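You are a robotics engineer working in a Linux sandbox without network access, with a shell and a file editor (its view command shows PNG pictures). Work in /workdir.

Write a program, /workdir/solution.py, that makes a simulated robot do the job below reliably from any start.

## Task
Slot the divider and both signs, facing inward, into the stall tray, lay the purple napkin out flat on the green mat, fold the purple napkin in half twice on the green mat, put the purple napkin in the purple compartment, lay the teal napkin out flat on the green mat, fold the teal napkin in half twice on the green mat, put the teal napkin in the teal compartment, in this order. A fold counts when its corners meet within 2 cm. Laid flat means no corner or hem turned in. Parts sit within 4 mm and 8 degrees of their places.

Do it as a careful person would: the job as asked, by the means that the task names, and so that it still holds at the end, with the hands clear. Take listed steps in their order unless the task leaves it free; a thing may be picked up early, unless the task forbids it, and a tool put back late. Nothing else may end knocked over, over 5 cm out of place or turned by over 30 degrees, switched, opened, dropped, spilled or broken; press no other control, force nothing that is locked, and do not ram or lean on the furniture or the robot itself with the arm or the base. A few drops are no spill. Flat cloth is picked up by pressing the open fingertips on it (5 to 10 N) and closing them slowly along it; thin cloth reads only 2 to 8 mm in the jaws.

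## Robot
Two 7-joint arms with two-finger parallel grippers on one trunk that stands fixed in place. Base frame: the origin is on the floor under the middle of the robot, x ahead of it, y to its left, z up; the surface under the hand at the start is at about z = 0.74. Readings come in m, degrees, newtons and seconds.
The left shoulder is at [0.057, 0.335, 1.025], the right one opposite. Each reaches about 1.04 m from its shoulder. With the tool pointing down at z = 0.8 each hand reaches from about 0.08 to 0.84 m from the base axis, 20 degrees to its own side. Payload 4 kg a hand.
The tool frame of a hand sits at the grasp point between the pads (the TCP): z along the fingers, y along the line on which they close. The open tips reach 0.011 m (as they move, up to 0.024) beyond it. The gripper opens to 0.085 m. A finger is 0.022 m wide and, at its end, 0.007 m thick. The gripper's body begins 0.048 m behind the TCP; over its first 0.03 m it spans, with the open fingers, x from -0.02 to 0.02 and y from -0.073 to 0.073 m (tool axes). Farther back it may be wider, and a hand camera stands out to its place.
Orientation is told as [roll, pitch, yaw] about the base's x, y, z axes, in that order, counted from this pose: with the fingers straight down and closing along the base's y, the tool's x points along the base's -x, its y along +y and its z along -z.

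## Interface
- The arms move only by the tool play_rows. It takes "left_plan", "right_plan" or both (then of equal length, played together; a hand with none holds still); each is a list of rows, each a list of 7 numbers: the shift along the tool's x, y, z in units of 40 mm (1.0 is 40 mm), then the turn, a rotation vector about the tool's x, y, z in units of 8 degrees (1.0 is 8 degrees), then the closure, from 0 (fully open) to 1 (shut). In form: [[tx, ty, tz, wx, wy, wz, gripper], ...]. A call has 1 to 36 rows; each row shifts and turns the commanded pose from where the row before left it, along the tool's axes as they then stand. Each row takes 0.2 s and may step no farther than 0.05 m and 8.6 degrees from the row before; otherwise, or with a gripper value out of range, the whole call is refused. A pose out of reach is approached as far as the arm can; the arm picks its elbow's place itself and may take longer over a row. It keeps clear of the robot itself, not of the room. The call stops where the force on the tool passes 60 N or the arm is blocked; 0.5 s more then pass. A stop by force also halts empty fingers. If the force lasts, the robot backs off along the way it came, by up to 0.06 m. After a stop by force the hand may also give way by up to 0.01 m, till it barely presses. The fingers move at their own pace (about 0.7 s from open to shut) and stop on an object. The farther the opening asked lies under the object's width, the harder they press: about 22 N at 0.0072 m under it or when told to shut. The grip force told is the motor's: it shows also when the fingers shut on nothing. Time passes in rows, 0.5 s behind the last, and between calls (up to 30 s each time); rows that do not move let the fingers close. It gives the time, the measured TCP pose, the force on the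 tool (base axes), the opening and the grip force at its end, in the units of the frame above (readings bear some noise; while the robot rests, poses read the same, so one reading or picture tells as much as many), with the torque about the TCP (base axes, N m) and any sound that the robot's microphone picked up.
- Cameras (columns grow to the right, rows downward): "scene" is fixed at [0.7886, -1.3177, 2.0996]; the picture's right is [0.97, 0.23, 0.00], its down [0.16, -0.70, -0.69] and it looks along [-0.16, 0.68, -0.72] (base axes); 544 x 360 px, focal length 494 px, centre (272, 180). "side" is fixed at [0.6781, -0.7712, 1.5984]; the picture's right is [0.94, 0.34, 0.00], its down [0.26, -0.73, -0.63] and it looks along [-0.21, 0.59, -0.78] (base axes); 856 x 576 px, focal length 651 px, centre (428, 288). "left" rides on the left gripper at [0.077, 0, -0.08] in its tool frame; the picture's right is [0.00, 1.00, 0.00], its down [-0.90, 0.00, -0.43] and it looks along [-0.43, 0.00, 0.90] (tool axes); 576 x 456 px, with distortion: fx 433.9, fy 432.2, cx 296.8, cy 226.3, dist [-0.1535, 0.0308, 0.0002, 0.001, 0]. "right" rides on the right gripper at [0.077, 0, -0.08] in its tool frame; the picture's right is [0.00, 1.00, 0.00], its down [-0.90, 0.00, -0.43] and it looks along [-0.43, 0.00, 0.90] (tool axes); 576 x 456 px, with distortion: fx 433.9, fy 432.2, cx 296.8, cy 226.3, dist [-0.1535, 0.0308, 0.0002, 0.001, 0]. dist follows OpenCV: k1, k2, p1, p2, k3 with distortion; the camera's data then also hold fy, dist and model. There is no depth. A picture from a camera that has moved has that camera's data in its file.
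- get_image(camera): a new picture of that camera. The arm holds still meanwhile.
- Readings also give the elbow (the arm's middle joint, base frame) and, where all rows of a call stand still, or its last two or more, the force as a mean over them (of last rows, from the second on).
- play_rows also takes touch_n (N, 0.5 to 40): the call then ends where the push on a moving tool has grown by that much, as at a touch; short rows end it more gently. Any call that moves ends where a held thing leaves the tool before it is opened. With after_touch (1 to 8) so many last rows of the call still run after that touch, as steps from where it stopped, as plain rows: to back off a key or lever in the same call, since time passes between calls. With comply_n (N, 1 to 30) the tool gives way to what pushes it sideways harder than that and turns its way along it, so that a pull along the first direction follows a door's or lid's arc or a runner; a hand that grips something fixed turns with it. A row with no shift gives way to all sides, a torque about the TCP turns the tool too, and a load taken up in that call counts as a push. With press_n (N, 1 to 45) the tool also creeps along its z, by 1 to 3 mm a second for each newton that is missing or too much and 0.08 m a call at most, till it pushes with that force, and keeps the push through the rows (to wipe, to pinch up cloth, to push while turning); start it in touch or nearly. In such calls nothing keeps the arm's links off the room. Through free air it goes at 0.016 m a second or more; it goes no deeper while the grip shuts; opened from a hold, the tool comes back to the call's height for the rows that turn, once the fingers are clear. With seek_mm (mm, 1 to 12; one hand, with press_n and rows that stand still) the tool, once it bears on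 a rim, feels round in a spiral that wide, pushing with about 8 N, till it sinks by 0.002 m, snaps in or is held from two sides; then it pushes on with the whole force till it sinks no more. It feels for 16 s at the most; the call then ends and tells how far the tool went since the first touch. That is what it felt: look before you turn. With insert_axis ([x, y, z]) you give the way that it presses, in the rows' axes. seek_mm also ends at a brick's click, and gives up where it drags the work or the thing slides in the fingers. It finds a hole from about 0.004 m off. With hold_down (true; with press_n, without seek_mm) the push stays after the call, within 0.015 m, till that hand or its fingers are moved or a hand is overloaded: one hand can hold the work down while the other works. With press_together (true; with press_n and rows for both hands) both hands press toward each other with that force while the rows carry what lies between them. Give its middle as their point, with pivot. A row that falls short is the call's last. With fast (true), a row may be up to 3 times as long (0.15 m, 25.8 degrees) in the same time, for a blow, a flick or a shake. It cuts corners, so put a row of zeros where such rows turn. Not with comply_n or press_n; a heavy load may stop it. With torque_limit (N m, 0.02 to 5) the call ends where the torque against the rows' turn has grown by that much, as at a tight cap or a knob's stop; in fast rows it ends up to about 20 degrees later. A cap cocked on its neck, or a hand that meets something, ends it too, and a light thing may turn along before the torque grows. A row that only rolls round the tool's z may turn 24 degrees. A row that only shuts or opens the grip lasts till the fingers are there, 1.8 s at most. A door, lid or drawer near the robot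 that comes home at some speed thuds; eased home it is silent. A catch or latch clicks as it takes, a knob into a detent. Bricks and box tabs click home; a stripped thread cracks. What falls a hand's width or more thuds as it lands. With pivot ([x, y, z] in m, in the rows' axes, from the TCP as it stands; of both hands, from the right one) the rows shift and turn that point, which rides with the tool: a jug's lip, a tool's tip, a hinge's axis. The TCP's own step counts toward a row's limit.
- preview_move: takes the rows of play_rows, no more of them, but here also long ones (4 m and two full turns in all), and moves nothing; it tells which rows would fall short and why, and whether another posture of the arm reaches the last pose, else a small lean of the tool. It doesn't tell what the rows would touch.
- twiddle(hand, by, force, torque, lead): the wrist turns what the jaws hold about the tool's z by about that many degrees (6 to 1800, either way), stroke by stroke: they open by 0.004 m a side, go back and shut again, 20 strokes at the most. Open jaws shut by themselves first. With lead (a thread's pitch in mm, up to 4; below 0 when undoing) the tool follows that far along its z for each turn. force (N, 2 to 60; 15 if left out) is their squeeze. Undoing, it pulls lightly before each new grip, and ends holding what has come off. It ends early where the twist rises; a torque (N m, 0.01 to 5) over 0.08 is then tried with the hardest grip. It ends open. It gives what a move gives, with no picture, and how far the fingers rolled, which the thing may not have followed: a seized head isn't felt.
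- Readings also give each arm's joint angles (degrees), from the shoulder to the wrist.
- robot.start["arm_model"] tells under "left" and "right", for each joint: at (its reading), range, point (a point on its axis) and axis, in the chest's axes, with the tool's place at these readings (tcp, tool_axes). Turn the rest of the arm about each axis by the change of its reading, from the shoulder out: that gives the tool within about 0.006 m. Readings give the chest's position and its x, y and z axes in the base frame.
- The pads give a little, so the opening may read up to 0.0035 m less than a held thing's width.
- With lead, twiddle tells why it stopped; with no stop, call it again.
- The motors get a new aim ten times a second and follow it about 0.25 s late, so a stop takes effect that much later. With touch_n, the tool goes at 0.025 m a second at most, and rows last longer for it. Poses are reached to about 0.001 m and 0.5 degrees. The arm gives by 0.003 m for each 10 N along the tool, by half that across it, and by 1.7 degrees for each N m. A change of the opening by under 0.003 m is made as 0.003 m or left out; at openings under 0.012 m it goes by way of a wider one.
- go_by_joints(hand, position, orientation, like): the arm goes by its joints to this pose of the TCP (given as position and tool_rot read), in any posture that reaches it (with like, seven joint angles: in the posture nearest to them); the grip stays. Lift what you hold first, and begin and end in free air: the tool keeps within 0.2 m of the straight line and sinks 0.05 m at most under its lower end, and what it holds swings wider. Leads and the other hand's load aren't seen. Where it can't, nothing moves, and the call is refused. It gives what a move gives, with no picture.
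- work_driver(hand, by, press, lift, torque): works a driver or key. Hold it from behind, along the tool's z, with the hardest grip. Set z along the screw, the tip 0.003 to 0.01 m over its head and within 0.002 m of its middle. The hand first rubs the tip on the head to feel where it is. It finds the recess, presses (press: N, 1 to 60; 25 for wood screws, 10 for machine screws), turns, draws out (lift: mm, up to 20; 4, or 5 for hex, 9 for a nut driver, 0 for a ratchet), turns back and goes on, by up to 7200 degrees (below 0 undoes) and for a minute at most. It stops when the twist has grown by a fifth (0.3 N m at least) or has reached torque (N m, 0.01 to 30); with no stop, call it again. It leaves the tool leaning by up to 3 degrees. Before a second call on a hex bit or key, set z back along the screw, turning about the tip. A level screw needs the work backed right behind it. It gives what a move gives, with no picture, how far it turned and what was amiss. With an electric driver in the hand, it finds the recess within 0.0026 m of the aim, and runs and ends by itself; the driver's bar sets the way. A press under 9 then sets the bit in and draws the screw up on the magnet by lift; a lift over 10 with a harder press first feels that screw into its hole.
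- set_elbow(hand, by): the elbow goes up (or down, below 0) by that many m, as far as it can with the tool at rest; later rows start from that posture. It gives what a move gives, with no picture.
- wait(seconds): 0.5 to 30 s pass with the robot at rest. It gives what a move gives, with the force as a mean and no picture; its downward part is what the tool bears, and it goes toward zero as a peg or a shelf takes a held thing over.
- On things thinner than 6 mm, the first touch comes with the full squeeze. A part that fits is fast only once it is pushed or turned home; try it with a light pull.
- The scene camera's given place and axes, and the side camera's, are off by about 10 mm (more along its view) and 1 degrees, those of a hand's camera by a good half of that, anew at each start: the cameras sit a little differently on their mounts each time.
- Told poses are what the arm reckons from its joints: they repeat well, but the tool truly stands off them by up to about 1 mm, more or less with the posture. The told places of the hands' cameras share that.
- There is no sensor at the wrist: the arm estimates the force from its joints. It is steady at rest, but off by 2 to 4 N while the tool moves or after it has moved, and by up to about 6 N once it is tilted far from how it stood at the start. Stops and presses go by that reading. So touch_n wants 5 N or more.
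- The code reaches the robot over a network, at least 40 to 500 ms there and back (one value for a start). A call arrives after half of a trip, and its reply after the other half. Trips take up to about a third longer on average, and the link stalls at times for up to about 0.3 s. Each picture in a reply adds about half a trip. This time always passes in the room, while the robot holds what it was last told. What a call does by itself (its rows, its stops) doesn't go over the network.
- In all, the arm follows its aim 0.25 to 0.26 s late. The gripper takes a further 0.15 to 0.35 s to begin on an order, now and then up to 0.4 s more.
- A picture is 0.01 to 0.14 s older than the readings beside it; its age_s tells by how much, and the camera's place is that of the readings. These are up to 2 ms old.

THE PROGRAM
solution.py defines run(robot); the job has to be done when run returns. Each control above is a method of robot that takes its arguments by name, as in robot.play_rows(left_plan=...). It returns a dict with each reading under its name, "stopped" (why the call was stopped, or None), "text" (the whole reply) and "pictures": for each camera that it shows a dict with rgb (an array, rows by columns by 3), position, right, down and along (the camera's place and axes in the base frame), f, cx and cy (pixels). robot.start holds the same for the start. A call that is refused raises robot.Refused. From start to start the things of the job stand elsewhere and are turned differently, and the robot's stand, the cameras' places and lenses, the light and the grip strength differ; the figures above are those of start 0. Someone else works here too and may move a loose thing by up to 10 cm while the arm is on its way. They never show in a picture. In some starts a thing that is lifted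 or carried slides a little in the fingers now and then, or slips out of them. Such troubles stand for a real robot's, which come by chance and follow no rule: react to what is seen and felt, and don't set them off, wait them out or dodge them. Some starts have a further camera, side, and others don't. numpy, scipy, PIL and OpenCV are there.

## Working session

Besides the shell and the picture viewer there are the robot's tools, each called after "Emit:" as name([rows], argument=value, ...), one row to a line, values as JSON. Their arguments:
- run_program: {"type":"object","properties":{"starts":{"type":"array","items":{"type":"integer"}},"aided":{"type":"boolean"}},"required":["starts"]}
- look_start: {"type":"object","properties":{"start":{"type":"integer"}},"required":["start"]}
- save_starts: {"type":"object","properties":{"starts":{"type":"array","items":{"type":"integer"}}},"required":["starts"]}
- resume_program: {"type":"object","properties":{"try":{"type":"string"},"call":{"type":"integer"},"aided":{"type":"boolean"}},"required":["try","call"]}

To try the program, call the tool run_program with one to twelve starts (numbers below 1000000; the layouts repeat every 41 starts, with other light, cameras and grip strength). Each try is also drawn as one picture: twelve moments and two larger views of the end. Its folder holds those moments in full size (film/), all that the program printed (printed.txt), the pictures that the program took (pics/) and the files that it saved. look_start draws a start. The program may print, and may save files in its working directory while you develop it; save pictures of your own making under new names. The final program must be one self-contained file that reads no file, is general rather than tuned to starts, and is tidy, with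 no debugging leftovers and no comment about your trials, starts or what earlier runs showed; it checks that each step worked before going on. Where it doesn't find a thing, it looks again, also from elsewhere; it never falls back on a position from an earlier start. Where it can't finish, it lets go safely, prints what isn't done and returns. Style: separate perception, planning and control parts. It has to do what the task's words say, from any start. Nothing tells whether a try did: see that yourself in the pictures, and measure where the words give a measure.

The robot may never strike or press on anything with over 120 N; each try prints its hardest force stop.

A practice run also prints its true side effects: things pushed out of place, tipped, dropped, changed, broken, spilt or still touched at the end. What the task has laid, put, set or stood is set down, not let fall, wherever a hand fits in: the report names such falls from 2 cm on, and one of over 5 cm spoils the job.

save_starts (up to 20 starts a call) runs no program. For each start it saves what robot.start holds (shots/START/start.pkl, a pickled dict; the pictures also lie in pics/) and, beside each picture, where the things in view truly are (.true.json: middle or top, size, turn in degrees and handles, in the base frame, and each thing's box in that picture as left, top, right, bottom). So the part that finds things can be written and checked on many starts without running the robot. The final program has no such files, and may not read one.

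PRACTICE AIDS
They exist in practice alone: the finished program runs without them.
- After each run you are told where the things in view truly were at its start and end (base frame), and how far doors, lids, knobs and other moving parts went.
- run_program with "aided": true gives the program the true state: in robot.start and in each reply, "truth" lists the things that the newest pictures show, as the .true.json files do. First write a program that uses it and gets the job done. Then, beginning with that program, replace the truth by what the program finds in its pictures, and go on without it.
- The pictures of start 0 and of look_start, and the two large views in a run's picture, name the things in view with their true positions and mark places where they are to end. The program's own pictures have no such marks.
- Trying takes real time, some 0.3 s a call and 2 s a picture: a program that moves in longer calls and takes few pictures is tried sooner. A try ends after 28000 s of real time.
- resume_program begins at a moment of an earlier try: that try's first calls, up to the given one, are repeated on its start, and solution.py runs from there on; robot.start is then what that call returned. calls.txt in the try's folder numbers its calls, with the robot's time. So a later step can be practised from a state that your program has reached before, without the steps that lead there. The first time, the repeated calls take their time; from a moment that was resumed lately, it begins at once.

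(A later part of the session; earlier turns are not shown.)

```bash
cd /workdir && cat src/c_plan.py
```

```text
# ======================================================================================
# Planning
# ======================================================================================

UPRIGHT = np.zeros(3)
SHOULDERS = {hand: np.array([0.06, 0.335 * SIDE[hand], 1.025]) for hand in HANDS}
WRIST_BEHIND_TCP = 0.31
WRIST_RANGE = (0.25, 0.72)
TRAVEL_HEIGHT = 0.87


def tool_axes(yaw, lean):
    return Rotation.from_rotvec(np.cross(Z, lean), degrees=True).as_matrix() @ turn_about_z(yaw) @ FINGERS_DOWN


@dataclass(frozen=True)
class Pose:
    """A hand's state. The wrist leans toward `lean`, by as many degrees as that vector is long."""
    point: np.ndarray
    yaw: float
    lean: np.ndarray
    opening: float

    @staticmethod
    def placing(in_tool, at, yaw, lean=UPRIGHT, opening=FULL_OPENING):
        """The pose that brings a point of the tool frame to a place."""
        return Pose(at - tool_axes(yaw, lean) @ in_tool, yaw, lean, opening)

    @staticmethod
    def tips_at(at, yaw, lean=UPRIGHT, opening=FULL_OPENING):
        return Pose.placing(tip_reach(opening) * Z, at, yaw, lean, opening)

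    @staticmethod
    def from_axes(point, axes, opening):
        up = -axes[:, 2]
        lean = up * [1, 1, 0] / max(np.hypot(*up[:2]), 1e-9) * np.degrees(np.arccos(min(up[2], 1.0)))
        turn = axes.T @ tool_axes(0.0, lean)
        return Pose(point, float(np.degrees(np.arctan2(turn[1, 0], turn[0, 0])) % 360), lean, opening)

    @property
    def axes(self):
        return tool_axes(self.yaw, self.lean)

    @property
    def tips(self):
        return self.point + self.axes[:, 2] * tip_reach(self.opening)

    def moved(self, shift):
        return replace(self, point=self.point + shift)

    def backed(self, distance):
        return self.moved(-distance * self.axes[:, 2])

    def raised_to(self, z):
        return self.moved(Z * max(0.0, z - self.point[2]))

    def opened(self, opening):
        return replace(self, opening=opening)

    def toward(self, other, share):
        return Pose(*(a + (b - a) * share for a, b in
                      ((self.point, other.point), (self.yaw, other.yaw), (self.lean, other.lean))), other.opening)


@dataclass(frozen=True)
class Drag:
    """Fingertips pressed on a flat thing, and where they take it."""
    start: Pose
    end: Pose


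def in_reach(hand, pose):
    stretch = np.linalg.norm(pose.point - WRIST_BEHIND_TCP * pose.axes[:, 2] - SHOULDERS[hand])
    return WRIST_RANGE[0] <= stretch <= WRIST_RANGE[1]


def rest_pose(hand, mat):
    """Out of the other hand's way and of the scene camera's view."""
    y = max(mat.y, 0.05) + 0.41 if hand == "left" else min(mat.y, 0.0) - 0.5
    return Pose(np.array([0.36, y, 1.05]), 270.0 if hand == "left" else 180.0, UPRIGHT, FULL_OPENING)


def elbow_up_posture(hand, pose, outward=0.0):
    """Rough joint angles that leave the wrist free to turn either way, with the elbow swung outward by that angle."""
    offset = pose.point - SHOULDERS[hand]
    bearing = np.degrees(np.arctan2(offset[1], offset[0]))
    return [-SIDE[hand] * bearing - 0.6 * outward, 15.0 + outward, -outward, 92.0, 0.6 * outward, 73.0,
            -SIDE[hand] * (pose.yaw - 180 - bearing) - 0.5 * outward]


def view_pose(hand, target, distance, yaw, opening=FULL_OPENING):
    """Puts the target in the middle of what the fingers leave free of the picture; None if out of reach."""
    spot = CAMERA_PLACE + distance * np.array([-0.31, 0.0, 0.95])
    homeward = (SHOULDERS[hand] - target) * [1, 1, 0]
    for angle in sorted(range(-16, 33, 4), key=abs):
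        pose = Pose.placing(spot, target, yaw, angle * unit(homeward), opening)
        if in_reach(hand, pose):
            return pose
    return None


def search_spots(near):
    """Places to look down on, which together cover the table's working area; the nearest first."""
    spots = [Place(x, y) for x in (0.42, 0.68) for y in np.arange(-0.5, 0.6, 0.25)]
    return sorted(spots, key=near.distance)


# ---- The divider and the signs -------------------------------------------------------

PART_YAW = {"left": 90.0, "right": 270.0}
PART_OPENING = 0.024
GRIP_DEPTH = 0.02
CARRY_HEIGHT = 0.83


@dataclass(frozen=True)
class Grip:
    """A hold on an upright part's upper edge. The wrist leans in the part's plane, toward its own y."""
    part: Part
    hand: str
    lean: float
    aside: float = 0.0
    slid: float = 0.0

    def in_tool(self, points):
        """Where points of the part, counted from its foot, lie in the tool frame."""
        tips = np.array([0.0, self.aside, self.part.size[2] - GRIP_DEPTH + self.slid])
        return tip_reach(0.0) * Z + (points - tips) @ tool_axes(PART_YAW[self.hand], self.lean * Y)

    def pose(self, place, foot, tilt=0.0, opening=0.0):
        """The pose for the part's foot at this point of the place's frame, its +y end lowered by `tilt`."""
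        return Pose.placing(self.in_tool(np.zeros(3)), place.at(*foot), place.yaw + PART_YAW[self.hand],
                            (self.lean + tilt) * place.axes[:, 1], opening)


def sighted_grip(grip):
    """A fresh grip, near enough to one end of the part for the hand's camera to see that end."""
    return Grip(grip.part, grip.hand, grip.lean, -SIDE[grip.hand] * max(0.0, grip.part.size[1] / 2 - 0.062))


def way_round_signs(grip, block, tray):
    """Where the divider's foot goes first, in the block's frame, so that it does not pass over the signs."""
    feet = [np.array([DIVIDER.stand[0], np.sign(block.to_own(tray.at())[1]) * y, CARRY_HEIGHT]) for y in (0.18, 0.12, 0.0)]
    return next((foot for foot in feet if in_reach(grip.hand, grip.pose(block, foot))), feet[-1])


def choose_grip(part, block, tray):
    """The most upright grip with which one hand reaches both the part's stand and its seat."""
    for angle in range(0, 45, 4):
        for hand in ("right", "left"):
            grip = Grip(part, hand, angle * SIDE[hand])
            ends = (grip.pose(block, part.stand), grip.pose(tray, part.seat))
            if all(in_reach(hand, pose.moved(0.06 * Z)) for pose in ends):
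                return grip
    raise Trouble(f"no hand reaches both the {part.name} and its seat")


# ---- A part that has fallen ----------------------------------------------------------

HAND_OVER_HEIGHT = 0.84
HAND_OVER_LEAN = 45.0


@dataclass(frozen=True)
class Catch:
    """A hold on a fallen part: the open hand as deep as it is to go, and the width that it is to close on."""
    hand: str
    pose: Pose
    width: float

    def is_like(self, other):
        return np.linalg.norm(self.pose.tips - other.pose.tips) < 0.02 and abs(self.pose.yaw - other.pose.yaw) < 30


@dataclass(frozen=True)
class Shove:
    """A straight stroke of the shut fingertips, either pressed on a fallen part or passing at a set height."""
    hand: str
    start: Pose
    end: Pose
    pressed: bool

    @staticmethod
    def between(start, end, pressed):
        """None where no hand reaches."""
        poses = [Pose.tips_at(spot, 180.0, opening=0.0) for spot in (start, end)]
        hand = next((hand for hand in ("right", "left") if all(in_reach(hand, pose) for pose in poses)), None)
        return hand and Shove(hand, *poses, pressed)


@dataclass(frozen=True)
class Body:
    """A box that stands on the table: the least and the greatest (x, y) in a place's frame, and its top."""
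    place: Place
    low: tuple
    high: tuple
    top: float

    def gap(self, points):
        """How far beside it the points lie; 0 for those over or in it."""
        own = self.place.to_own(points)[..., :2]
        return np.linalg.norm(own - np.clip(own, self.low, self.high), axis=-1)


def known_bodies(tray, block, parts):
    """The tray's floor and walls, the block, and the upright parts, each given as a place and its corners there."""
    (near, far, side), outer, half = TRAY_INSIDE, np.array(TRAY_SIZE) / 2, np.array(BLOCK_SIZE) / 2
    walls = ((-outer, (near, outer[1])), ((far, -outer[1]), outer), (-outer, (outer[0], -side)), ((-outer[0], side), outer))
    return ([Body(tray, -outer, outer, TRAY_FLOOR), Body(block, -half, half, BLOCK_TOP)]
            + [Body(tray, low, high, TRAY_RIM) for low, high in walls]
            + [Body(place, corners[0, :2], corners[-1, :2], corners[-1, 2]) for place, corners in parts])


def is_in_stand(board, part, block):
    x, y, _ = block.to_own(board.middle) - part.stand
    return abs(x) < 0.006 and abs(y) < 0.015 and abs(board.axes[:, 0] @ block.axes[:, 0]) > 0.95


def free_depth(pose, width, bodies, margin):
    """How far beyond this pose the hand can go along its fingers and still close to that width."""
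    tip, half = tip_reach(pose.opening), pose.opening / 2
    rims = [(0.011, y, tip) for y in np.linspace(width / 2 + margin + 0.001, half + FINGER_THICKNESS, 4)]
    rims += [(0.011, half + 0.012, tip - 0.02), (0.018, half + 0.028, tip - 0.04), (0.02, half + 0.032, -0.048), (0.02, 0.0, -0.048)]
    points = np.array([(x * i, y * j, z) for x, y, z in rims for i in (-1, -0.5, 0, 0.5, 1) for j in (-1, 1)])
    depths = np.arange(-0.04, 0.0125, 0.001)
    points = (points + depths[:, None, None] * Z) @ pose.axes.T + pose.point
    blocked = points[..., 2] < TABLE
    for body in bodies:
        blocked |= (body.gap(points) < margin) & (points[..., 2] < body.top)
    return depths[np.argmax(np.r_[blocked.any(axis=1)[1:], True])]


def holds_by_edges(part, board):
    """Ways to take a part between two edges: (spot, across, way in, span, drawback counted as depth lost)."""
    normal, along, up = board.axes.T
    normal, reach = normal * np.sign(normal[2]), part.flank[0][0] - FINGER_WIDTH / 2
    pairs = [(board.middle + y * along, up, part.size[2], 0.03 * abs(y))
             for y in np.linspace(-reach, reach, 2 * int(reach / 0.016) + 1)]
    if part.size[1] < FULL_OPENING:
        pairs.append((board.middle + 0.002 * up, along, part.size[1], -0.002))
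    for (spot, across, span, drawback), share in product(pairs, (0.0, 0.5, 1.0)):
        way = -unit(Z + share * (normal - Z))
        askew = abs(across @ way)
        if askew < 0.5 and way @ normal < -0.6 and way[2] < -0.75:
            yield (spot + way * askew * span / 2, across, way, span * np.sqrt(1 - askew ** 2),
                   drawback + 0.006 * askew + 0.002 * np.hypot(*way[:2]))


def holds_by_faces(part, board):
    """Ways to take a part that stands or leans by its upper edge, in the same form."""
    normal = board.axes[:, 0] * np.sign(board.axes[2, 0])
    if normal[2] > 0.72:
        return
    down = -unit(Z - normal[2] * normal)
    outline, level = part.outline @ board.axes.T, np.cross(normal, down)
    rim = np.linspace(outline, np.roll(outline, 1, axis=0), 40).reshape(-1, 3)
    for aside, share in product(np.linspace((rim @ level).min() + 0.005, (rim @ level).max() - 0.005, 11), (0.0, 0.5, 1.0)):
        way, top = unit(down - share * (Z + down)), (rim @ down)[np.abs(rim @ level - aside) < 0.005].min()
        if abs(way @ normal) < 0.5:
            yield (board.middle + aside * level + (top + 0.008) * down, normal, way, part.size[0],
                   0.003 * normal[2] + 0.004 * abs(way @ normal) + 0.03 * abs(aside))


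def plan_catches(part, board, bodies):
    """Unlike holds on a fallen part that leave the fingers room, the best first."""
    rated = []
    for spot, across, way, span, drawback in chain(holds_by_edges(part, board), holds_by_faces(part, board)):
        closing = unit(across - (across @ way) * way)
        for room in (0.012, 0.007):
            opening = min(span + 2 * room, FULL_OPENING)
            pose = Pose.from_axes(spot - tip_reach(opening) * way, np.c_[np.cross(closing, way), closing, way], opening)
            pose = replace(pose, yaw=(pose.yaw - 100) % 180 + 100)
            hand = next((hand for hand in ("right", "left") if in_reach(hand, pose.backed(0.06))), None)
            depths = np.array([free_depth(pose, span, bodies, margin) for margin in (0.001, 0.004)])
            if hand and depths[0] > -0.008:
                rated.append((np.minimum(depths, 0.005).mean() - drawback + 0.15 * room,
                              Catch(hand, pose.moved(min(depths[0] + 0.003, 0.01) * way), span)))
    catches = []
    for _, catch in sorted(rated, key=lambda pair: -pair[0]):
        if not any(map(catch.is_like, catches)):
            catches.append(catch)
    return catches


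def plan_slide(part, board, bodies, goal):
    """The stroke that best takes a part into the open and toward the goal; None if none gains anything."""
    face = board.middle + 0.8 * part.skin()[0] @ board.axes.T
    level = min(board.middle[2] + 0.001, BLOCK_TOP - 0.001)
    bodies = [body for body in bodies if body.top > max(level, TRAY_FLOOR)]
    lengths, best = np.arange(0.0, 0.3, 0.004), (-0.01, None)
    ways = [goal.axes @ turn_about_z(angle)[:, 0] for angle in range(0, 360, 15)]
    for way in ways + [unit((goal.at() - board.middle) * [1, 1, 0])]:
        shifts = lengths[:, None] * way
        room = np.array([body.gap(board.middle + shifts) for body in bodies])
        clear = np.array([body.gap(face + shifts[:, None]).min(axis=1) > 0 for body in bodies])
        stopped = (room < np.minimum(room[:, :1], 0.026) - 0.002) | (clear[:, :1] & ~clear)
        cost = (np.maximum(0.06 - room, 0).sum(axis=0) + 0.03 * lengths
                + 0.3 * np.linalg.norm((board.middle + shifts - goal.at())[:, :2], axis=1))
        end = np.argmin(np.where(np.cumsum(stopped.any(axis=0)), np.inf, cost))
        slide = Shove.between(board.middle, board.middle + shifts[end], pressed=True)
        if slide and cost[end] - cost[0] < best[0]:
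            best = (cost[end] - cost[0], slide)
    return best[1]


def plan_rakes(part, board, bodies):
    """Two strokes down a leaning part's slope: one takes it off what it overhangs, one lets its foot slip away."""
    normal = board.axes[:, 0] * np.sign(board.axes[2, 0])
    if normal[2] > 0.98:
        return []
    way, outline = unit(normal * [1, 1, 0]), board.middle + part.outline @ board.axes.T
    peak = outline[outline[:, 2] > outline[:, 2].max() - 0.004].mean(axis=0)
    line = np.linspace(peak - 0.02 * way, peak + 0.035 * way, 12)
    line[:, 2] = max([peak[2] - 0.015] + [body.top + 0.002 for body in bodies if body.gap(line).min() < 0.014])
    press = peak + 0.4 * (board.middle - peak)
    return [line[0, 2] < peak[2] and Shove.between(line[0], line[-1], pressed=False),
            normal[2] > 0.5 and Shove.between(press, press + 0.04 * way, pressed=True)]


def plan_remedies(part, board, bodies, goal):
    """What can be done about a fallen part, in the order in which it is to be tried."""
    catches, slide = plan_catches(part, board, bodies), plan_slide(part, board, bodies, goal)
    if board.middle[2] < TRAY_FLOOR + 0.005:
        return list(filter(None, [slide, *catches[:3]]))
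    slide = abs(board.axes[2, 0]) > 0.6 and slide
    return list(filter(None, [*catches[:1], *plan_rakes(part, board, bodies), slide, *catches[1:3]]))


def sorting_place(mat):
    """Where a fallen part is laid to be looked at, within reach of both hands."""
    return mat.shifted(0.0, -0.08)


def lies_ready(board, mat):
    """Whether a part lies flat on the mat, where the left hand can take it as it is."""
    x, y, _ = mat.to_own(board.middle)
    return abs(x) < 0.08 and abs(y) < 0.12 and abs(board.axes[2, 0]) > 0.7


def edge_hold(part, place):
    """The left hand's hold on a flat part, which leaves the middle of its upper edge free.

    Gives the pose, the width between the fingers, and the hand's yaw when that edge points to the right.
    """
    if part is DIVIDER:
        place = replace(place, yaw=(place.yaw - 150) % 180 + 150)
        spot, turn, width = place.at(0.0, -0.05), -90.0, part.size[2]
    else:
        spot, turn, width = place.at(0.002), 0.0, part.size[1]
    yaw = (place.yaw + turn + 30) % 360 - 30
    return Pose.tips_at(spot - 0.004 * Z, yaw, opening=min(width + 0.014, FULL_OPENING)), width, 270.0 + turn


def hand_over(grip, in_left, left_yaw, face_up, place):
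    """The poses of both hands at which the right one has this grip on a part whose middle the left holds `in_left`."""
    middle = place.at(z=HAND_OVER_HEIGHT)
    right_yaw = 180.0 if face_up or grip.part is DIVIDER else 360.0
    return (Pose.placing(in_left, middle, left_yaw, HAND_OVER_LEAN * Y, 0.0),
            Pose.placing(grip.in_tool(grip.part.middle), middle, right_yaw, (HAND_OVER_LEAN - 90) * Y, PART_OPENING))


# ---- The napkins ---------------------------------------------------------------------

DRAG_INSET = 0.01
DRAG_LEAN = 4.0
PINCH_SPREAD = 0.118
FIRST_PINCHES = (0.03, 0.056, 0.085)
CLOTH_RELEASE = 0.014
STOW_INSET = 0.058
STOW_DEPTH = 0.04


@dataclass(frozen=True)
class Pinch:
    """Open fingertips pressed on cloth, which close along it by `pace` in each row until `gap` is left.

    With `pin`, the hand follows so that the finger on that side stays where it is. A hold that is narrower
    than `all_layers` calls for a deeper bite, which takes in `extra` more of the cloth.
    """
    start: Pose
    force: float
    pace: float = FULL_OPENING
    gap: float = 0.0
    pin: tuple = (0.0, 0.0, 0.0)
    all_layers: float = 0.0
    extra: float = 0.0

    def closing(self, pressed):
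        wide = self.start.opening
        openings = [wide] * 3 + list(np.arange(wide - self.pace, self.gap + 0.003, -self.pace)) + [self.gap] * 5
        return [pressed.opened(now).moved(np.array(self.pin) * (wide - before) / 2)
                for before, now in zip(openings, openings[1:])]

    @property
    def end(self):
        return self.closing(self.start)[-1]

    def deeper_bite(self):
        start = Pose.tips_at(self.end.tips * [1, 1, 0] + TABLE * Z + 0.001 * self.pin, self.start.yaw, opening=0.026)
        return replace(self, start=start, extra=self.extra + 0.01)


def fold_place(mat):
    """Where a napkin is laid out: on the mat, as near as may be to the middle between the shoulders."""
    return mat.shifted(-0.01, -np.clip(mat.y, -0.05, 0.06))


def next_drag(napkin, goal):
    """The next pull at the leading hem, first into the goal's lane and then along it; None once there."""
    x, y, _ = goal.to_own(napkin.at())
    if abs(x) < 0.014 and abs(y) < 0.02 and abs(napkin.yaw - goal.yaw) < 4:
        return None
    if abs(x) > max(0.014, min(0.045, 0.3 * abs(y))):
        lead, yaw = -np.sign(x) * X, 180.0
        end = goal.shifted(np.sign(x) * min(0.022, 0.1 * abs(y)), y)
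    else:
        lead, yaw, end = (-Y if y > 0 else Y), 270.0, goal
    poses = (Pose.tips_at(place.at(*lead[:2] * (NAPKIN / 2 - DRAG_INSET)), place.yaw + yaw, -DRAG_LEAN * place.axes @ lead)
             for place in (napkin, end))
    return Drag(*poses)


def middle_pinches(packet):
    """Across a napkin folded once: a light tuck at its crease, which starts a ridge in both layers, and the hold."""
    near, far = packet.span_x(0.0)
    tuck = packet.place.at(far - 0.018, np.mean(packet.span_y(far - 0.03, 0.008)) + 0.001)
    hold = packet.place.at(near + 0.063, np.mean(packet.span_y(near + 0.038)) + 0.001)
    yaw = packet.place.yaw + 180
    return (Pinch(Pose.tips_at(tuck, yaw, opening=0.03), 12, gap=0.016),
            Pinch(Pose.tips_at(hold, yaw + 0.6, opening=0.057), 15, pace=0.012))


def crease_pinch(packet):
    """One finger pins a napkin folded twice; the other pushes the second crease up against it."""
    x = packet.span_x(0.03)[0] + STOW_INSET
    opening = STOW_DEPTH + 0.008
    spot = packet.place.at(x, packet.span_y(x)[0] - 0.008 + opening / 2)
    return Pinch(Pose.tips_at(spot, packet.place.yaw + 180, opening=opening), 10, 0.006,
                 pin=packet.place.axes[:, 1], all_layers=0.0018)


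def corner_pinch(packet, floor, room=np.inf):
    """Nudges the loose corners together from both sides, within walls that far from the packet's frame."""
    corners = packet.corners() @ turn_about_z(45)
    middle = turn_about_z(45) @ (corners.min(axis=0) + corners.max(axis=0)) / 2 - 0.004 * OPEN_CORNER
    free = np.sqrt(2) * (room - max(-middle[0], middle[1])) - FINGER_WIDTH / 2 - FINGER_THICKNESS
    for angle in range(0, 25, 2):
        spot = packet.place.at(*middle[:2], floor + FINGER_WIDTH / 2 * np.sin(np.radians(angle)))
        start = Pose.tips_at(spot, packet.place.yaw + 135, -angle * packet.place.axes @ OPEN_CORNER, min(0.06, 2 * free))
        if free > 0.012 and in_reach("right", start):
            return Pinch(start, 5, 0.008, 0.013)
    return None


def fold_path(pinch, over, way, yaw, lean):
    """From a pinch on the middle line: lift till both halves hang, then lay them down by trailing their hems.

    Gives stages, each as poses and a step; the ramp begins above `over` and runs along `way`.
    """
    hanging = NAPKIN / 2 - pinch.start.opening / 2 + 0.006

    def pose(along, height, leaning=1.0, opening=0.0):
        return Pose.tips_at(over + along * way + height * Z, yaw, leaning * lean, opening)

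    return [([pinch.end.raised_to(TABLE + hanging + 0.046)], 0.015),
            ([pose(0.0, hanging + 0.022)] * 3, 0.02),
            ([pose(0.0, hanging + 0.008), pose(0.13, hanging - 0.04), pose(0.24, 0.008)], 0.012),
            ([pose(0.24, 0.008, opening=CLOTH_RELEASE), pose(0.265, 0.012, opening=CLOTH_RELEASE)], 0.007),
            ([pose(0.27, 0.04, 0.5, CLOTH_RELEASE), pose(0.265, 0.13, 0.0, CLOTH_RELEASE)], 0.03)]


def first_fold_paths(pinches, napkin, goal):
    way, across, _ = napkin.axes.T
    return {hand: fold_path(pinch, goal.at(-0.17) + SIDE[hand] * PINCH_SPREAD * across, way, pinch.start.yaw, 22 * way)
            for hand, pinch in pinches.items()}


def packet_place(mat, tray, colour):
    """Where a napkin is to lie once folded twice: on the mat, as nearly as may be in line with its compartment."""
    return mat.shifted(np.clip(mat.to_own(tray.at(COMPARTMENT_X[colour]))[0] + 0.015, -0.02, 0.09), -0.01)


def second_fold_path(pinch, goal):
    """The packet hangs askew from a single hand, which therefore turns and leans a little against that."""
    return fold_path(pinch, goal.at(-0.01, 0.18), -goal.axes[:, 1], goal.yaw + 177.5, goal.axes @ [6.0, -42.0, 0.0])


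def stow_path(pinch, tray, colour):
    """From a pinch by the second crease: draw the packet low over the compartment's near wall, its loose corners trailing."""
    def pose(y, height, opening=0.0):
        spot = tray.at(COMPARTMENT_X[colour] + STOW_INSET - 0.056, y + pinch.extra, TABLE + height)
        return Pose.tips_at(spot, tray.yaw + 172, tray.axes @ [5.0, -18.0, 0.0], opening)

    down = pose(-0.05, 0.014, CLOTH_RELEASE)
    return [([pose(0.14, 0.062)], 0.012),
            ([pose(0.07, 0.062), pose(0.02, 0.048)], 0.012),
            ([pose(-0.035, 0.034), pose(-0.05, 0.014)], 0.012),
            ([down, down.backed(0.045)], 0.007)]
```

```bash
cd /workdir && cat src/a_head.py src/d_control.py; cat v48.py; cat cl.py
```

```text
"""Fit out the stall tray, fold both napkins on the mat and put each in its compartment.

The file has four parts: perception (pictures to places), planning (places to tool
paths), control (tool paths to robot calls) and the job, which chains and checks them.
Lengths are in metres and angles in degrees, in the base frame unless said otherwise.
"""
from contextlib import suppress
from dataclasses import dataclass, replace
from functools import partial
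from itertools import chain, product

import cv2
import numpy as np
from scipy.ndimage import gaussian_filter1d
from scipy.optimize import least_squares
from scipy.spatial.transform import Rotation

# ======================================================================================
# Shapes of the things and of the robot
# ======================================================================================

TABLE = 0.74
MAT_SIZE = (0.36, 0.44)
MAT_GRID = 0.05
NAPKIN = 0.28

# The tray's own x runs from the purple end to the sign rail.
TRAY_SIZE = (0.406, 0.196)
TRAY_INSIDE = (-0.197, 0.179, 0.092)
TRAY_FLOOR = 0.745
TRAY_RIM = 0.774
FELT_SIZE = (0.1766, 0.168)
FELT_X = {"purple": -0.1062, "teal": 0.0888}
COMPARTMENT_X = {"purple": -0.104, "teal": 0.086}

# The block in which the parts stand at first; its own x runs from the signs to the divider.
BLOCK_SIZE = (0.076, 0.2)
BLOCK_TOP = 0.76


@dataclass(frozen=True)
class Part:
    """An upright board, with its thickness along x, its length along y and its height along z.

    `flank` is half of its outline, as (y, z) from the foot up; places are those of its foot's middle.
    """
    name: str
    size: tuple
    flank: tuple
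    stand: tuple
    seat: tuple

    @property
    def corners(self):
        return np.array([[x, y, z] for x in (-0.5, 0.5) for y in (-0.5, 0.5) for z in (0, 1)]) * self.size

    @property
    def middle(self):
        return np.array([0.0, 0.0, self.size[2] / 2])

    @property
    def outline(self):
        """The corners of its face, counted from its middle."""
        flank = np.array([(0.0, y, z) for y, z in self.flank])
        return np.r_[flank, flank[::-1] * [1, -1, 1]] - self.middle

    def face_points(self, spacing):
        """Points spread evenly over its face, counted from its middle."""
        ys, zs = ((np.arange(count) + 0.5) * side / count - side / 2
                  for side in self.size[1:] for count in [round(side / spacing)])
        outline = self.outline[:, 1:].astype(np.float32)
        return np.array([(0.0, y, z) for y in ys for z in zs if cv2.pointPolygonTest(outline, (y, z), False) > 0])

    def skin(self):
        """Points on its face and its rim, each with an area along its normal, in parts of the face's area."""
        spacing = np.sqrt(self.size[1] * self.size[2] / 200)
        face = self.face_points(spacing)
        points, areas = list(face), [X / len(face)] * len(face)
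        for start, side in zip(self.outline, np.roll(self.outline, -1, axis=0) - self.outline):
            count = int(np.linalg.norm(side) / spacing) + 1
            points += [start + side * (i + 0.5) / count for i in range(count)]
            areas += [np.cross(X, side / count) * self.size[0] / 2 / (len(face) * spacing ** 2)] * count
        return np.array(points), np.array(areas)


DIVIDER = Part("divider", (0.004, 0.183, 0.044), ((0.0915, 0.0), (0.0915, 0.044)),
               (0.022, 0.0, 0.745), (-0.009, 0.0, TRAY_FLOOR))
SIGN_FLANK = ((0.015, 0.0), (0.015, 0.014), (0.036, 0.014), (0.036, 0.05), (0.026, 0.06))
SIGNS = tuple(Part(name, (0.002, 0.072, 0.06), SIGN_FLANK, (-0.022, y, 0.746), (0.194, y, 0.76))
              for name, y in (("first sign", -0.048), ("second sign", 0.048)))
PARTS = (DIVIDER, *SIGNS)

HANDS = ("left", "right")
SIDE = {"left": 1, "right": -1}
FINGERS_DOWN = np.diag([-1.0, 1.0, -1.0])
FULL_OPENING = 0.085
FINGER_WIDTH = 0.022
FINGER_THICKNESS = 0.007
CAMERA_PLACE = np.array([0.077, 0.0, -0.08])
CAMERA_AXES = Rotation.from_euler("zy", (90.0, -25.5), degrees=True).as_matrix()

X, Y, Z = np.eye(3)


class Trouble(Exception):
    """A step did not work."""


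def unit(vector):
    return vector / np.linalg.norm(vector)


def turn_about_z(degrees):
    return Rotation.from_euler("z", degrees, degrees=True).as_matrix()


def tip_reach(opening):
    """How far the fingertips reach beyond the TCP at this opening."""
    return 0.024 - 0.0125 * (opening / FULL_OPENING) ** 3


@dataclass(frozen=True)
class Place:
    """Where a thing lies on the table and how it is turned."""
    x: float
    y: float
    yaw: float = 0.0

    @property
    def axes(self):
        return turn_about_z(self.yaw)

    def at(self, x=0.0, y=0.0, z=TABLE):
        return self.to_base(np.array([x, y, z]))

    def to_base(self, points):
        return points @ self.axes.T + [self.x, self.y, 0.0]

    def to_own(self, points):
        return (points - np.array([self.x, self.y, 0.0])) @ self.axes

    def shifted(self, x=0.0, y=0.0):
        return Place(*self.at(x, y)[:2], self.yaw)

    def distance(self, other):
        return float(np.hypot(self.x - other.x, self.y - other.y))


# ======================================================================================
# Control
# ======================================================================================

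ROWS_PER_CALL = 36
SHIFT_UNIT = 0.04
TURN_UNIT = 8.0
BUMP_FORCE = 25.0
EMPTY_WIDTH = 0.0008
APPROACH = (0.03, 0.018, 0.008, 0.004)
LEAST_YAW = {"left": -30.0, "right": 30.0}


class FellShort(Trouble):
    """A hand has stopped short of its aim without running into anything."""


class Arms:
    """Moves the hands through poses and keeps the latest readings."""

    def __init__(self, robot):
        self.robot, self.readings = robot, robot.start
        self.openings = {hand: min(self.width(hand), FULL_OPENING) for hand in HANDS}

    def pose(self, hand):
        axes = Rotation.from_euler("xyz", self.readings[f"{hand}_tool_rot"], degrees=True).as_matrix() @ FINGERS_DOWN
        pose = Pose.from_axes(np.array(self.readings[f"{hand}_position"]), axes, self.openings[hand])
        return replace(pose, yaw=(pose.yaw - LEAST_YAW[hand]) % 360 + LEAST_YAW[hand])

    def width(self, hand):
        return self.readings[f"{hand}_grip_width"]

    def force(self, hand):
        return float(np.linalg.norm(self.readings[f"{hand}_wrist_force"]))

    def holds(self, hand):
        return self.openings[hand] == 0.0 and self.width(hand) > EMPTY_WIDTH

    def reset_posture(self, hand, pose, outward=0.0):
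        like = elbow_up_posture(hand, pose, outward)
        for _ in range(2):
            try:
                self.readings = self.robot.go_by_joints(
                    hand=hand, position=pose.point.tolist(), orientation=[0.0, 0.0, (pose.yaw + 180) % 360 - 180],
                    like=[float(angle) for angle in like])
            except self.robot.Refused:
                self.travel({hand: pose})
            if np.abs(np.array(self.readings[f"{hand}_joint angles"]) - like).max() < 45:
                return

    def move(self, paths, step=0.04, **options):
        """Take hands through their lists of poses, in step with each other. Tells whether a touch ended it."""
        hands = list(paths)
        steps = self._in_steps(paths, step)
        for _ in range(len(steps) // ROWS_PER_CALL + 4):
            self._play(hands, steps[:ROWS_PER_CALL], options)
            played = min(len(steps), ROWS_PER_CALL)
            if self.readings["stopped"]:
                if "touch_n" in options or "seek_mm" in options:
                    return True
                if max(map(self.force, hands)) > BUMP_FORCE + options.get("press_n", 0):
                    raise Trouble("a hand has run into something")
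                played = min(self._nearest_step(hands, steps[:played]) + 1, len(steps) - 1)
            if played == len(steps):
                break
            steps = self._in_steps(dict(zip(hands, zip(*steps[played:]))), step)
        for hand in hands:
            miss = self.pose(hand).point - paths[hand][-1].point
            if np.linalg.norm(miss[:2] if "press_n" in options else miss) > 0.015:
                raise FellShort(f"the {hand} hand does not get to where it is sent")
        return False

    def go(self, hand, *poses, **options):
        return self.move({hand: list(poses)}, **options)

    def travel(self, targets, height=TRAVEL_HEIGHT):
        """Go to poses by way of a height at which the fingers clear all that stands on the table."""
        paths = {}
        for hand, pose in targets.items():
            paths[hand] = [self.pose(hand).raised_to(height), pose.raised_to(height), pose]
        self.move(paths)

    def stay(self, hands, rows=1, opening=None, **options):
        paths = {hand: [self.pose(hand).opened(self.openings[hand] if opening is None else opening)] * rows
                 for hand in hands}
        return self.move(paths, **options)

    def shift(self, hands, shift, **options):
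        return self.move({hand: [self.pose(hand).moved(shift)] for hand in hands}, **options)

    def press_on_table(self, poses, force, heights=APPROACH):
        """By way of these heights, set the fingertips down at the poses and press."""
        self.move({hand: [pose.moved(height * Z) for height in heights] for hand, pose in poses.items()})
        self.stay(poses, 5, press_n=force)

    def pinch(self, pinches, heights=APPROACH):
        """Press the fingertips on cloth and close them along it."""
        force = max(pinch.force for pinch in pinches.values())
        self.press_on_table({hand: pinch.start for hand, pinch in pinches.items()}, force, heights)
        self.move({hand: pinch.closing(self.pose(hand)) for hand, pinch in pinches.items()}, press_n=force)

    def pinch_up(self, pinches):
        """The pinches by which all hands hold the cloth a little way up. If one does not, they put it back: None."""
        self.pinch(pinches)
        for _ in range(2):
            again = {hand: pinch.deeper_bite() for hand, pinch in pinches.items()
                     if self.holds(hand) and self.width(hand) < pinch.all_layers}
            if again:
                self.shift(again, 0.006 * Z)
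                self.pinch(again, heights=[0.006] * 5 + [0.003])
                pinches = {**pinches, **again}
        if all(map(self.holds, pinches)):
            self.shift(pinches, 0.03 * Z, step=0.015)
            if all(map(self.holds, pinches)):
                return pinches
            self.shift(pinches, -0.023 * Z, step=0.01)
        self.leave_cloth(pinches)
        return None

    def set_down(self, hand):
        """Lower what the hand holds until it touches, let go of it and back away."""
        self.shift([hand], (TABLE - self.pose(hand).tips[2]) * Z, step=0.005, touch_n=6)
        self.let_go(hand, 0.04)

    def shut(self, hand):
        self.stay([hand], opening=0.0)
        self.stay([hand], 2)

    def let_go(self, hand, room):
        """Open the fingers by this much and draw them back."""
        self.stay([hand], 1, opening=min(self.width(hand) + room, FULL_OPENING))
        self.stay([hand], 1)
        self.go(hand, self.pose(hand).backed(0.06), step=0.02)

    def leave_cloth(self, hands):
        """Take the fingertips off the cloth before they open, so that they do not draw it apart."""
        self.shift(hands, 0.003 * Z)
        self.move({hand: [self.pose(hand).opened(0.016).moved(height * Z) for height in (0, 0.04)] for hand in hands},
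                  step=0.012)

    def drag(self, hand, end, force):
        """Slide the pressed fingertips over the table to this pose."""
        here = self.pose(hand)
        self.go(hand, *[here] * 3, end.moved(Z * (here.point[2] - end.point[2])), step=0.012, press_n=force)

    def _in_steps(self, paths, step):
        steps, before = [], [self.pose(hand) for hand in paths]
        for poses in zip(*paths.values()):
            count = max(max(np.linalg.norm(b.point - a.point) / step,
                            (abs(b.yaw - a.yaw) + np.linalg.norm(b.lean - a.lean)) / TURN_UNIT)
                        for a, b in zip(before, poses))
            count = max(1, int(np.ceil(count - 0.01)))
            steps += [[a.toward(b, (i + 1) / count) for a, b in zip(before, poses)] for i in range(count)]
            before = poses
        return steps

    def _play(self, hands, steps, options):
        plans = {}
        for hand, poses in zip(hands, zip(*steps)):
            before, rows = self.pose(hand), []
            for pose in poses:
                shift = before.axes.T @ (pose.point - before.point) / SHIFT_UNIT
                turn = Rotation.from_matrix(before.axes.T @ pose.axes).as_rotvec(degrees=True) / TURN_UNIT
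                rows.append([float(v) for v in (*shift, *turn, 1 - pose.opening / FULL_OPENING)])
                before = pose
            plans[f"{hand}_plan"] = rows
        self.readings = self.robot.play_rows(**plans, **options)
        self.openings.update((hand, pose.opening) for hand, pose in zip(hands, steps[-1]))

    def _nearest_step(self, hands, steps):
        """Where in its steps a call was cut short."""
        gaps = [sum(np.linalg.norm(pose.point - self.pose(hand).point) + abs(pose.opening - self.width(hand))
                    + np.linalg.norm(pose.axes - self.pose(hand).axes) * 0.1
                    for hand, pose in zip(hands, poses)) for poses in steps]
        return int(np.argmin(gaps))


class Cameras:
    """Takes pictures and applies what has been learnt about each camera."""

    def __init__(self, robot, arms):
        self.robot, self.arms = robot, arms
        self.fixed = [name for name in ("scene", "side") if name in robot.start["pictures"]]
        self.mounts, self.casts, self.loads = {}, {}, {}

    def picture(self, name):
        data = self.robot.get_image(camera=name)["pictures"][name]
        tcp = self.arms.pose(name).point if name in HANDS else None
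        picture = Picture(data, self.mounts.get(name, np.zeros(6)), self.casts.get(name, np.zeros(3)), tcp)
        if name in self.loads:
            picture.hide(picture.from_tool(self.loads[name]))
        return picture
HELP=False
STARTS=list(range(79,91))
V={}
_mp=middle_pinches
def middle_pinches(packet):
    tuck,hold=_mp(packet)
    if V['tk']==1: return tuck,hold
    near,far=packet.span_x(0.0); spot=packet.place.at(near+0.092,np.mean(packet.span_y(near+0.092))+0.001)
    return tuck,Pinch(Pose.tips_at(spot,packet.place.yaw+180,opening=0.03),12,gap=0.016),hold
def _pinch_packet(self, plan):
    for _ in range(3):
        pinches = plan(self.packet)
        self.arms.travel({"right": pinches[0].start.moved(0.04 * Z)})
        if packet_unmoved(self.cameras.picture("right"), self.colour, self.bench.tray, self.packet):
            for tuck,nxt in zip(pinches,pinches[1:]):
                self.arms.pinch({"right": tuck})
                self.arms.go("right", self.arms.pose("right").moved(0.04 * Z), nxt.start.moved(0.04 * Z), step=0.015)
            held = self.arms.pinch_up({"right": pinches[-1]})
            if held: return held["right"]
        self._look_on_mat(self.packet.place)
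    raise Trouble('no pinch')
Folder._pinch_packet=_pinch_packet
def fold_twice(self):
    mat = self.bench.mat; x=float(np.clip(mat.to_own(self.bench.tray.at(COMPARTMENT_X[self.colour]))[0]+0.005,-0.03,0.08))
    pinch = self._pinch_packet(middle_pinches)
    self._lay_down({"right": second_fold_path(pinch, mat.shifted(x-0.03))})
    self._look_on_mat(mat.shifted(x+0.01, -0.01))
    self._gather_corners(lambda: self._look_on_mat(self.packet.place), TABLE, neat=0.016)
Folder.fold_twice=fold_twice
_cp=crease_pinch
def crease_pinch(packet): return replace(_cp(packet),all_layers=0.0)
_sp=stow_path
def stow_path(pinch,tray,colour):
    if not V['low']: return _sp(pinch,tray.shifted(-0.008),colour)
    def pose(y,h,o=0.0): return Pose.tips_at(tray.at(COMPARTMENT_X[colour]+STOW_INSET-0.058,y,TABLE+h),tray.yaw+172,tray.axes@[5.0,-18.0,0.0],o)
    down=pose(-0.05,0.014,CLOTH_RELEASE)
    return [([pose(0.14,0.062)],0.012),([pose(0.07,0.062),pose(0.02,0.048),pose(-0.035,0.034),pose(-0.05,0.014)],0.012),([down,down.backed(0.045)],0.007)]
def variant(robot):
    cloth_only(); lenient()
    def pick(s):
        global STOW_INSET
        i=index(s); j=(i//2+i)%6 if 0 else [0,4,2,3,1,5,4,0,3,2,5,1][i%12]
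        V.update(tk=1+j//3,low=int(j%3<2),si=(58,85,90)[j%3]); STOW_INSET=V['si']/1000; s.v=' '.join('%s=%s'%x for x in V.items())
    before('lay_out',pick)
import glob,re,sys,os
n=sys.argv[1] if len(sys.argv)>1 else sorted(os.listdir('runs'))[-1][:3]; full=len(sys.argv)>2
rows=[]
for r in sorted(glob.glob(f'runs/{n}_*')):
    cur=['']; txt=open(r+'/log.txt').read(); last=None; f1=True
    for l in txt.splitlines():
        l=re.sub(r'^\[ *\d+\] +','',l)
        if l.startswith('LAY_OUT'): cur=[' '.join(l.split()[2:])+' '+r[9:].replace('start','s')+l[8]]; rows.append(cur); f1=True
        elif l.startswith('pinch'): cur.append('w'+','.join('%.1f'%(float(x)*1000) for x in re.findall(r'[\d.]+',l)))
        elif l.startswith('nudge') and not l.startswith('nudge 30'): cur.append('>'+l.split()[1]+(l.split()[2] if float(l.split()[2][1:])>9 else ''))
        elif l.startswith('FOLD_ONCE'): f1=False; cur.append('|')
        elif l.startswith('FOLD_TWICE'): cur.append('|')
        elif l.startswith(('LOOK','snap')):
            g=re.search(r'GAP (\d+)',l); g=int(g.group(1)) if g else -1; seen=l.split()[-1] if 'seen' in l else l.split()[1]
            if f1: cur.append('F1 %d'%g)
            elif (g,l.split()[1])!=last or cur[-1]!='|': cur.append('G%d[%s]'%(g,seen)+(''.join(re.findall(r'\([-\d,]+\)',l)) if g>20 or full else ''))
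            last=(g,l.split()[1])
        elif l.startswith(('TROUBLE','packet_unm','REACH','stop')): cur.append('!'+l[:60])
    if 'Error' in txt: print(r,txt[-500:])
    p=open(r+'/printed.txt').read()[:90]
    if p.strip(): print(r,p)
for c in sorted(rows): print(' '.join(c))
```

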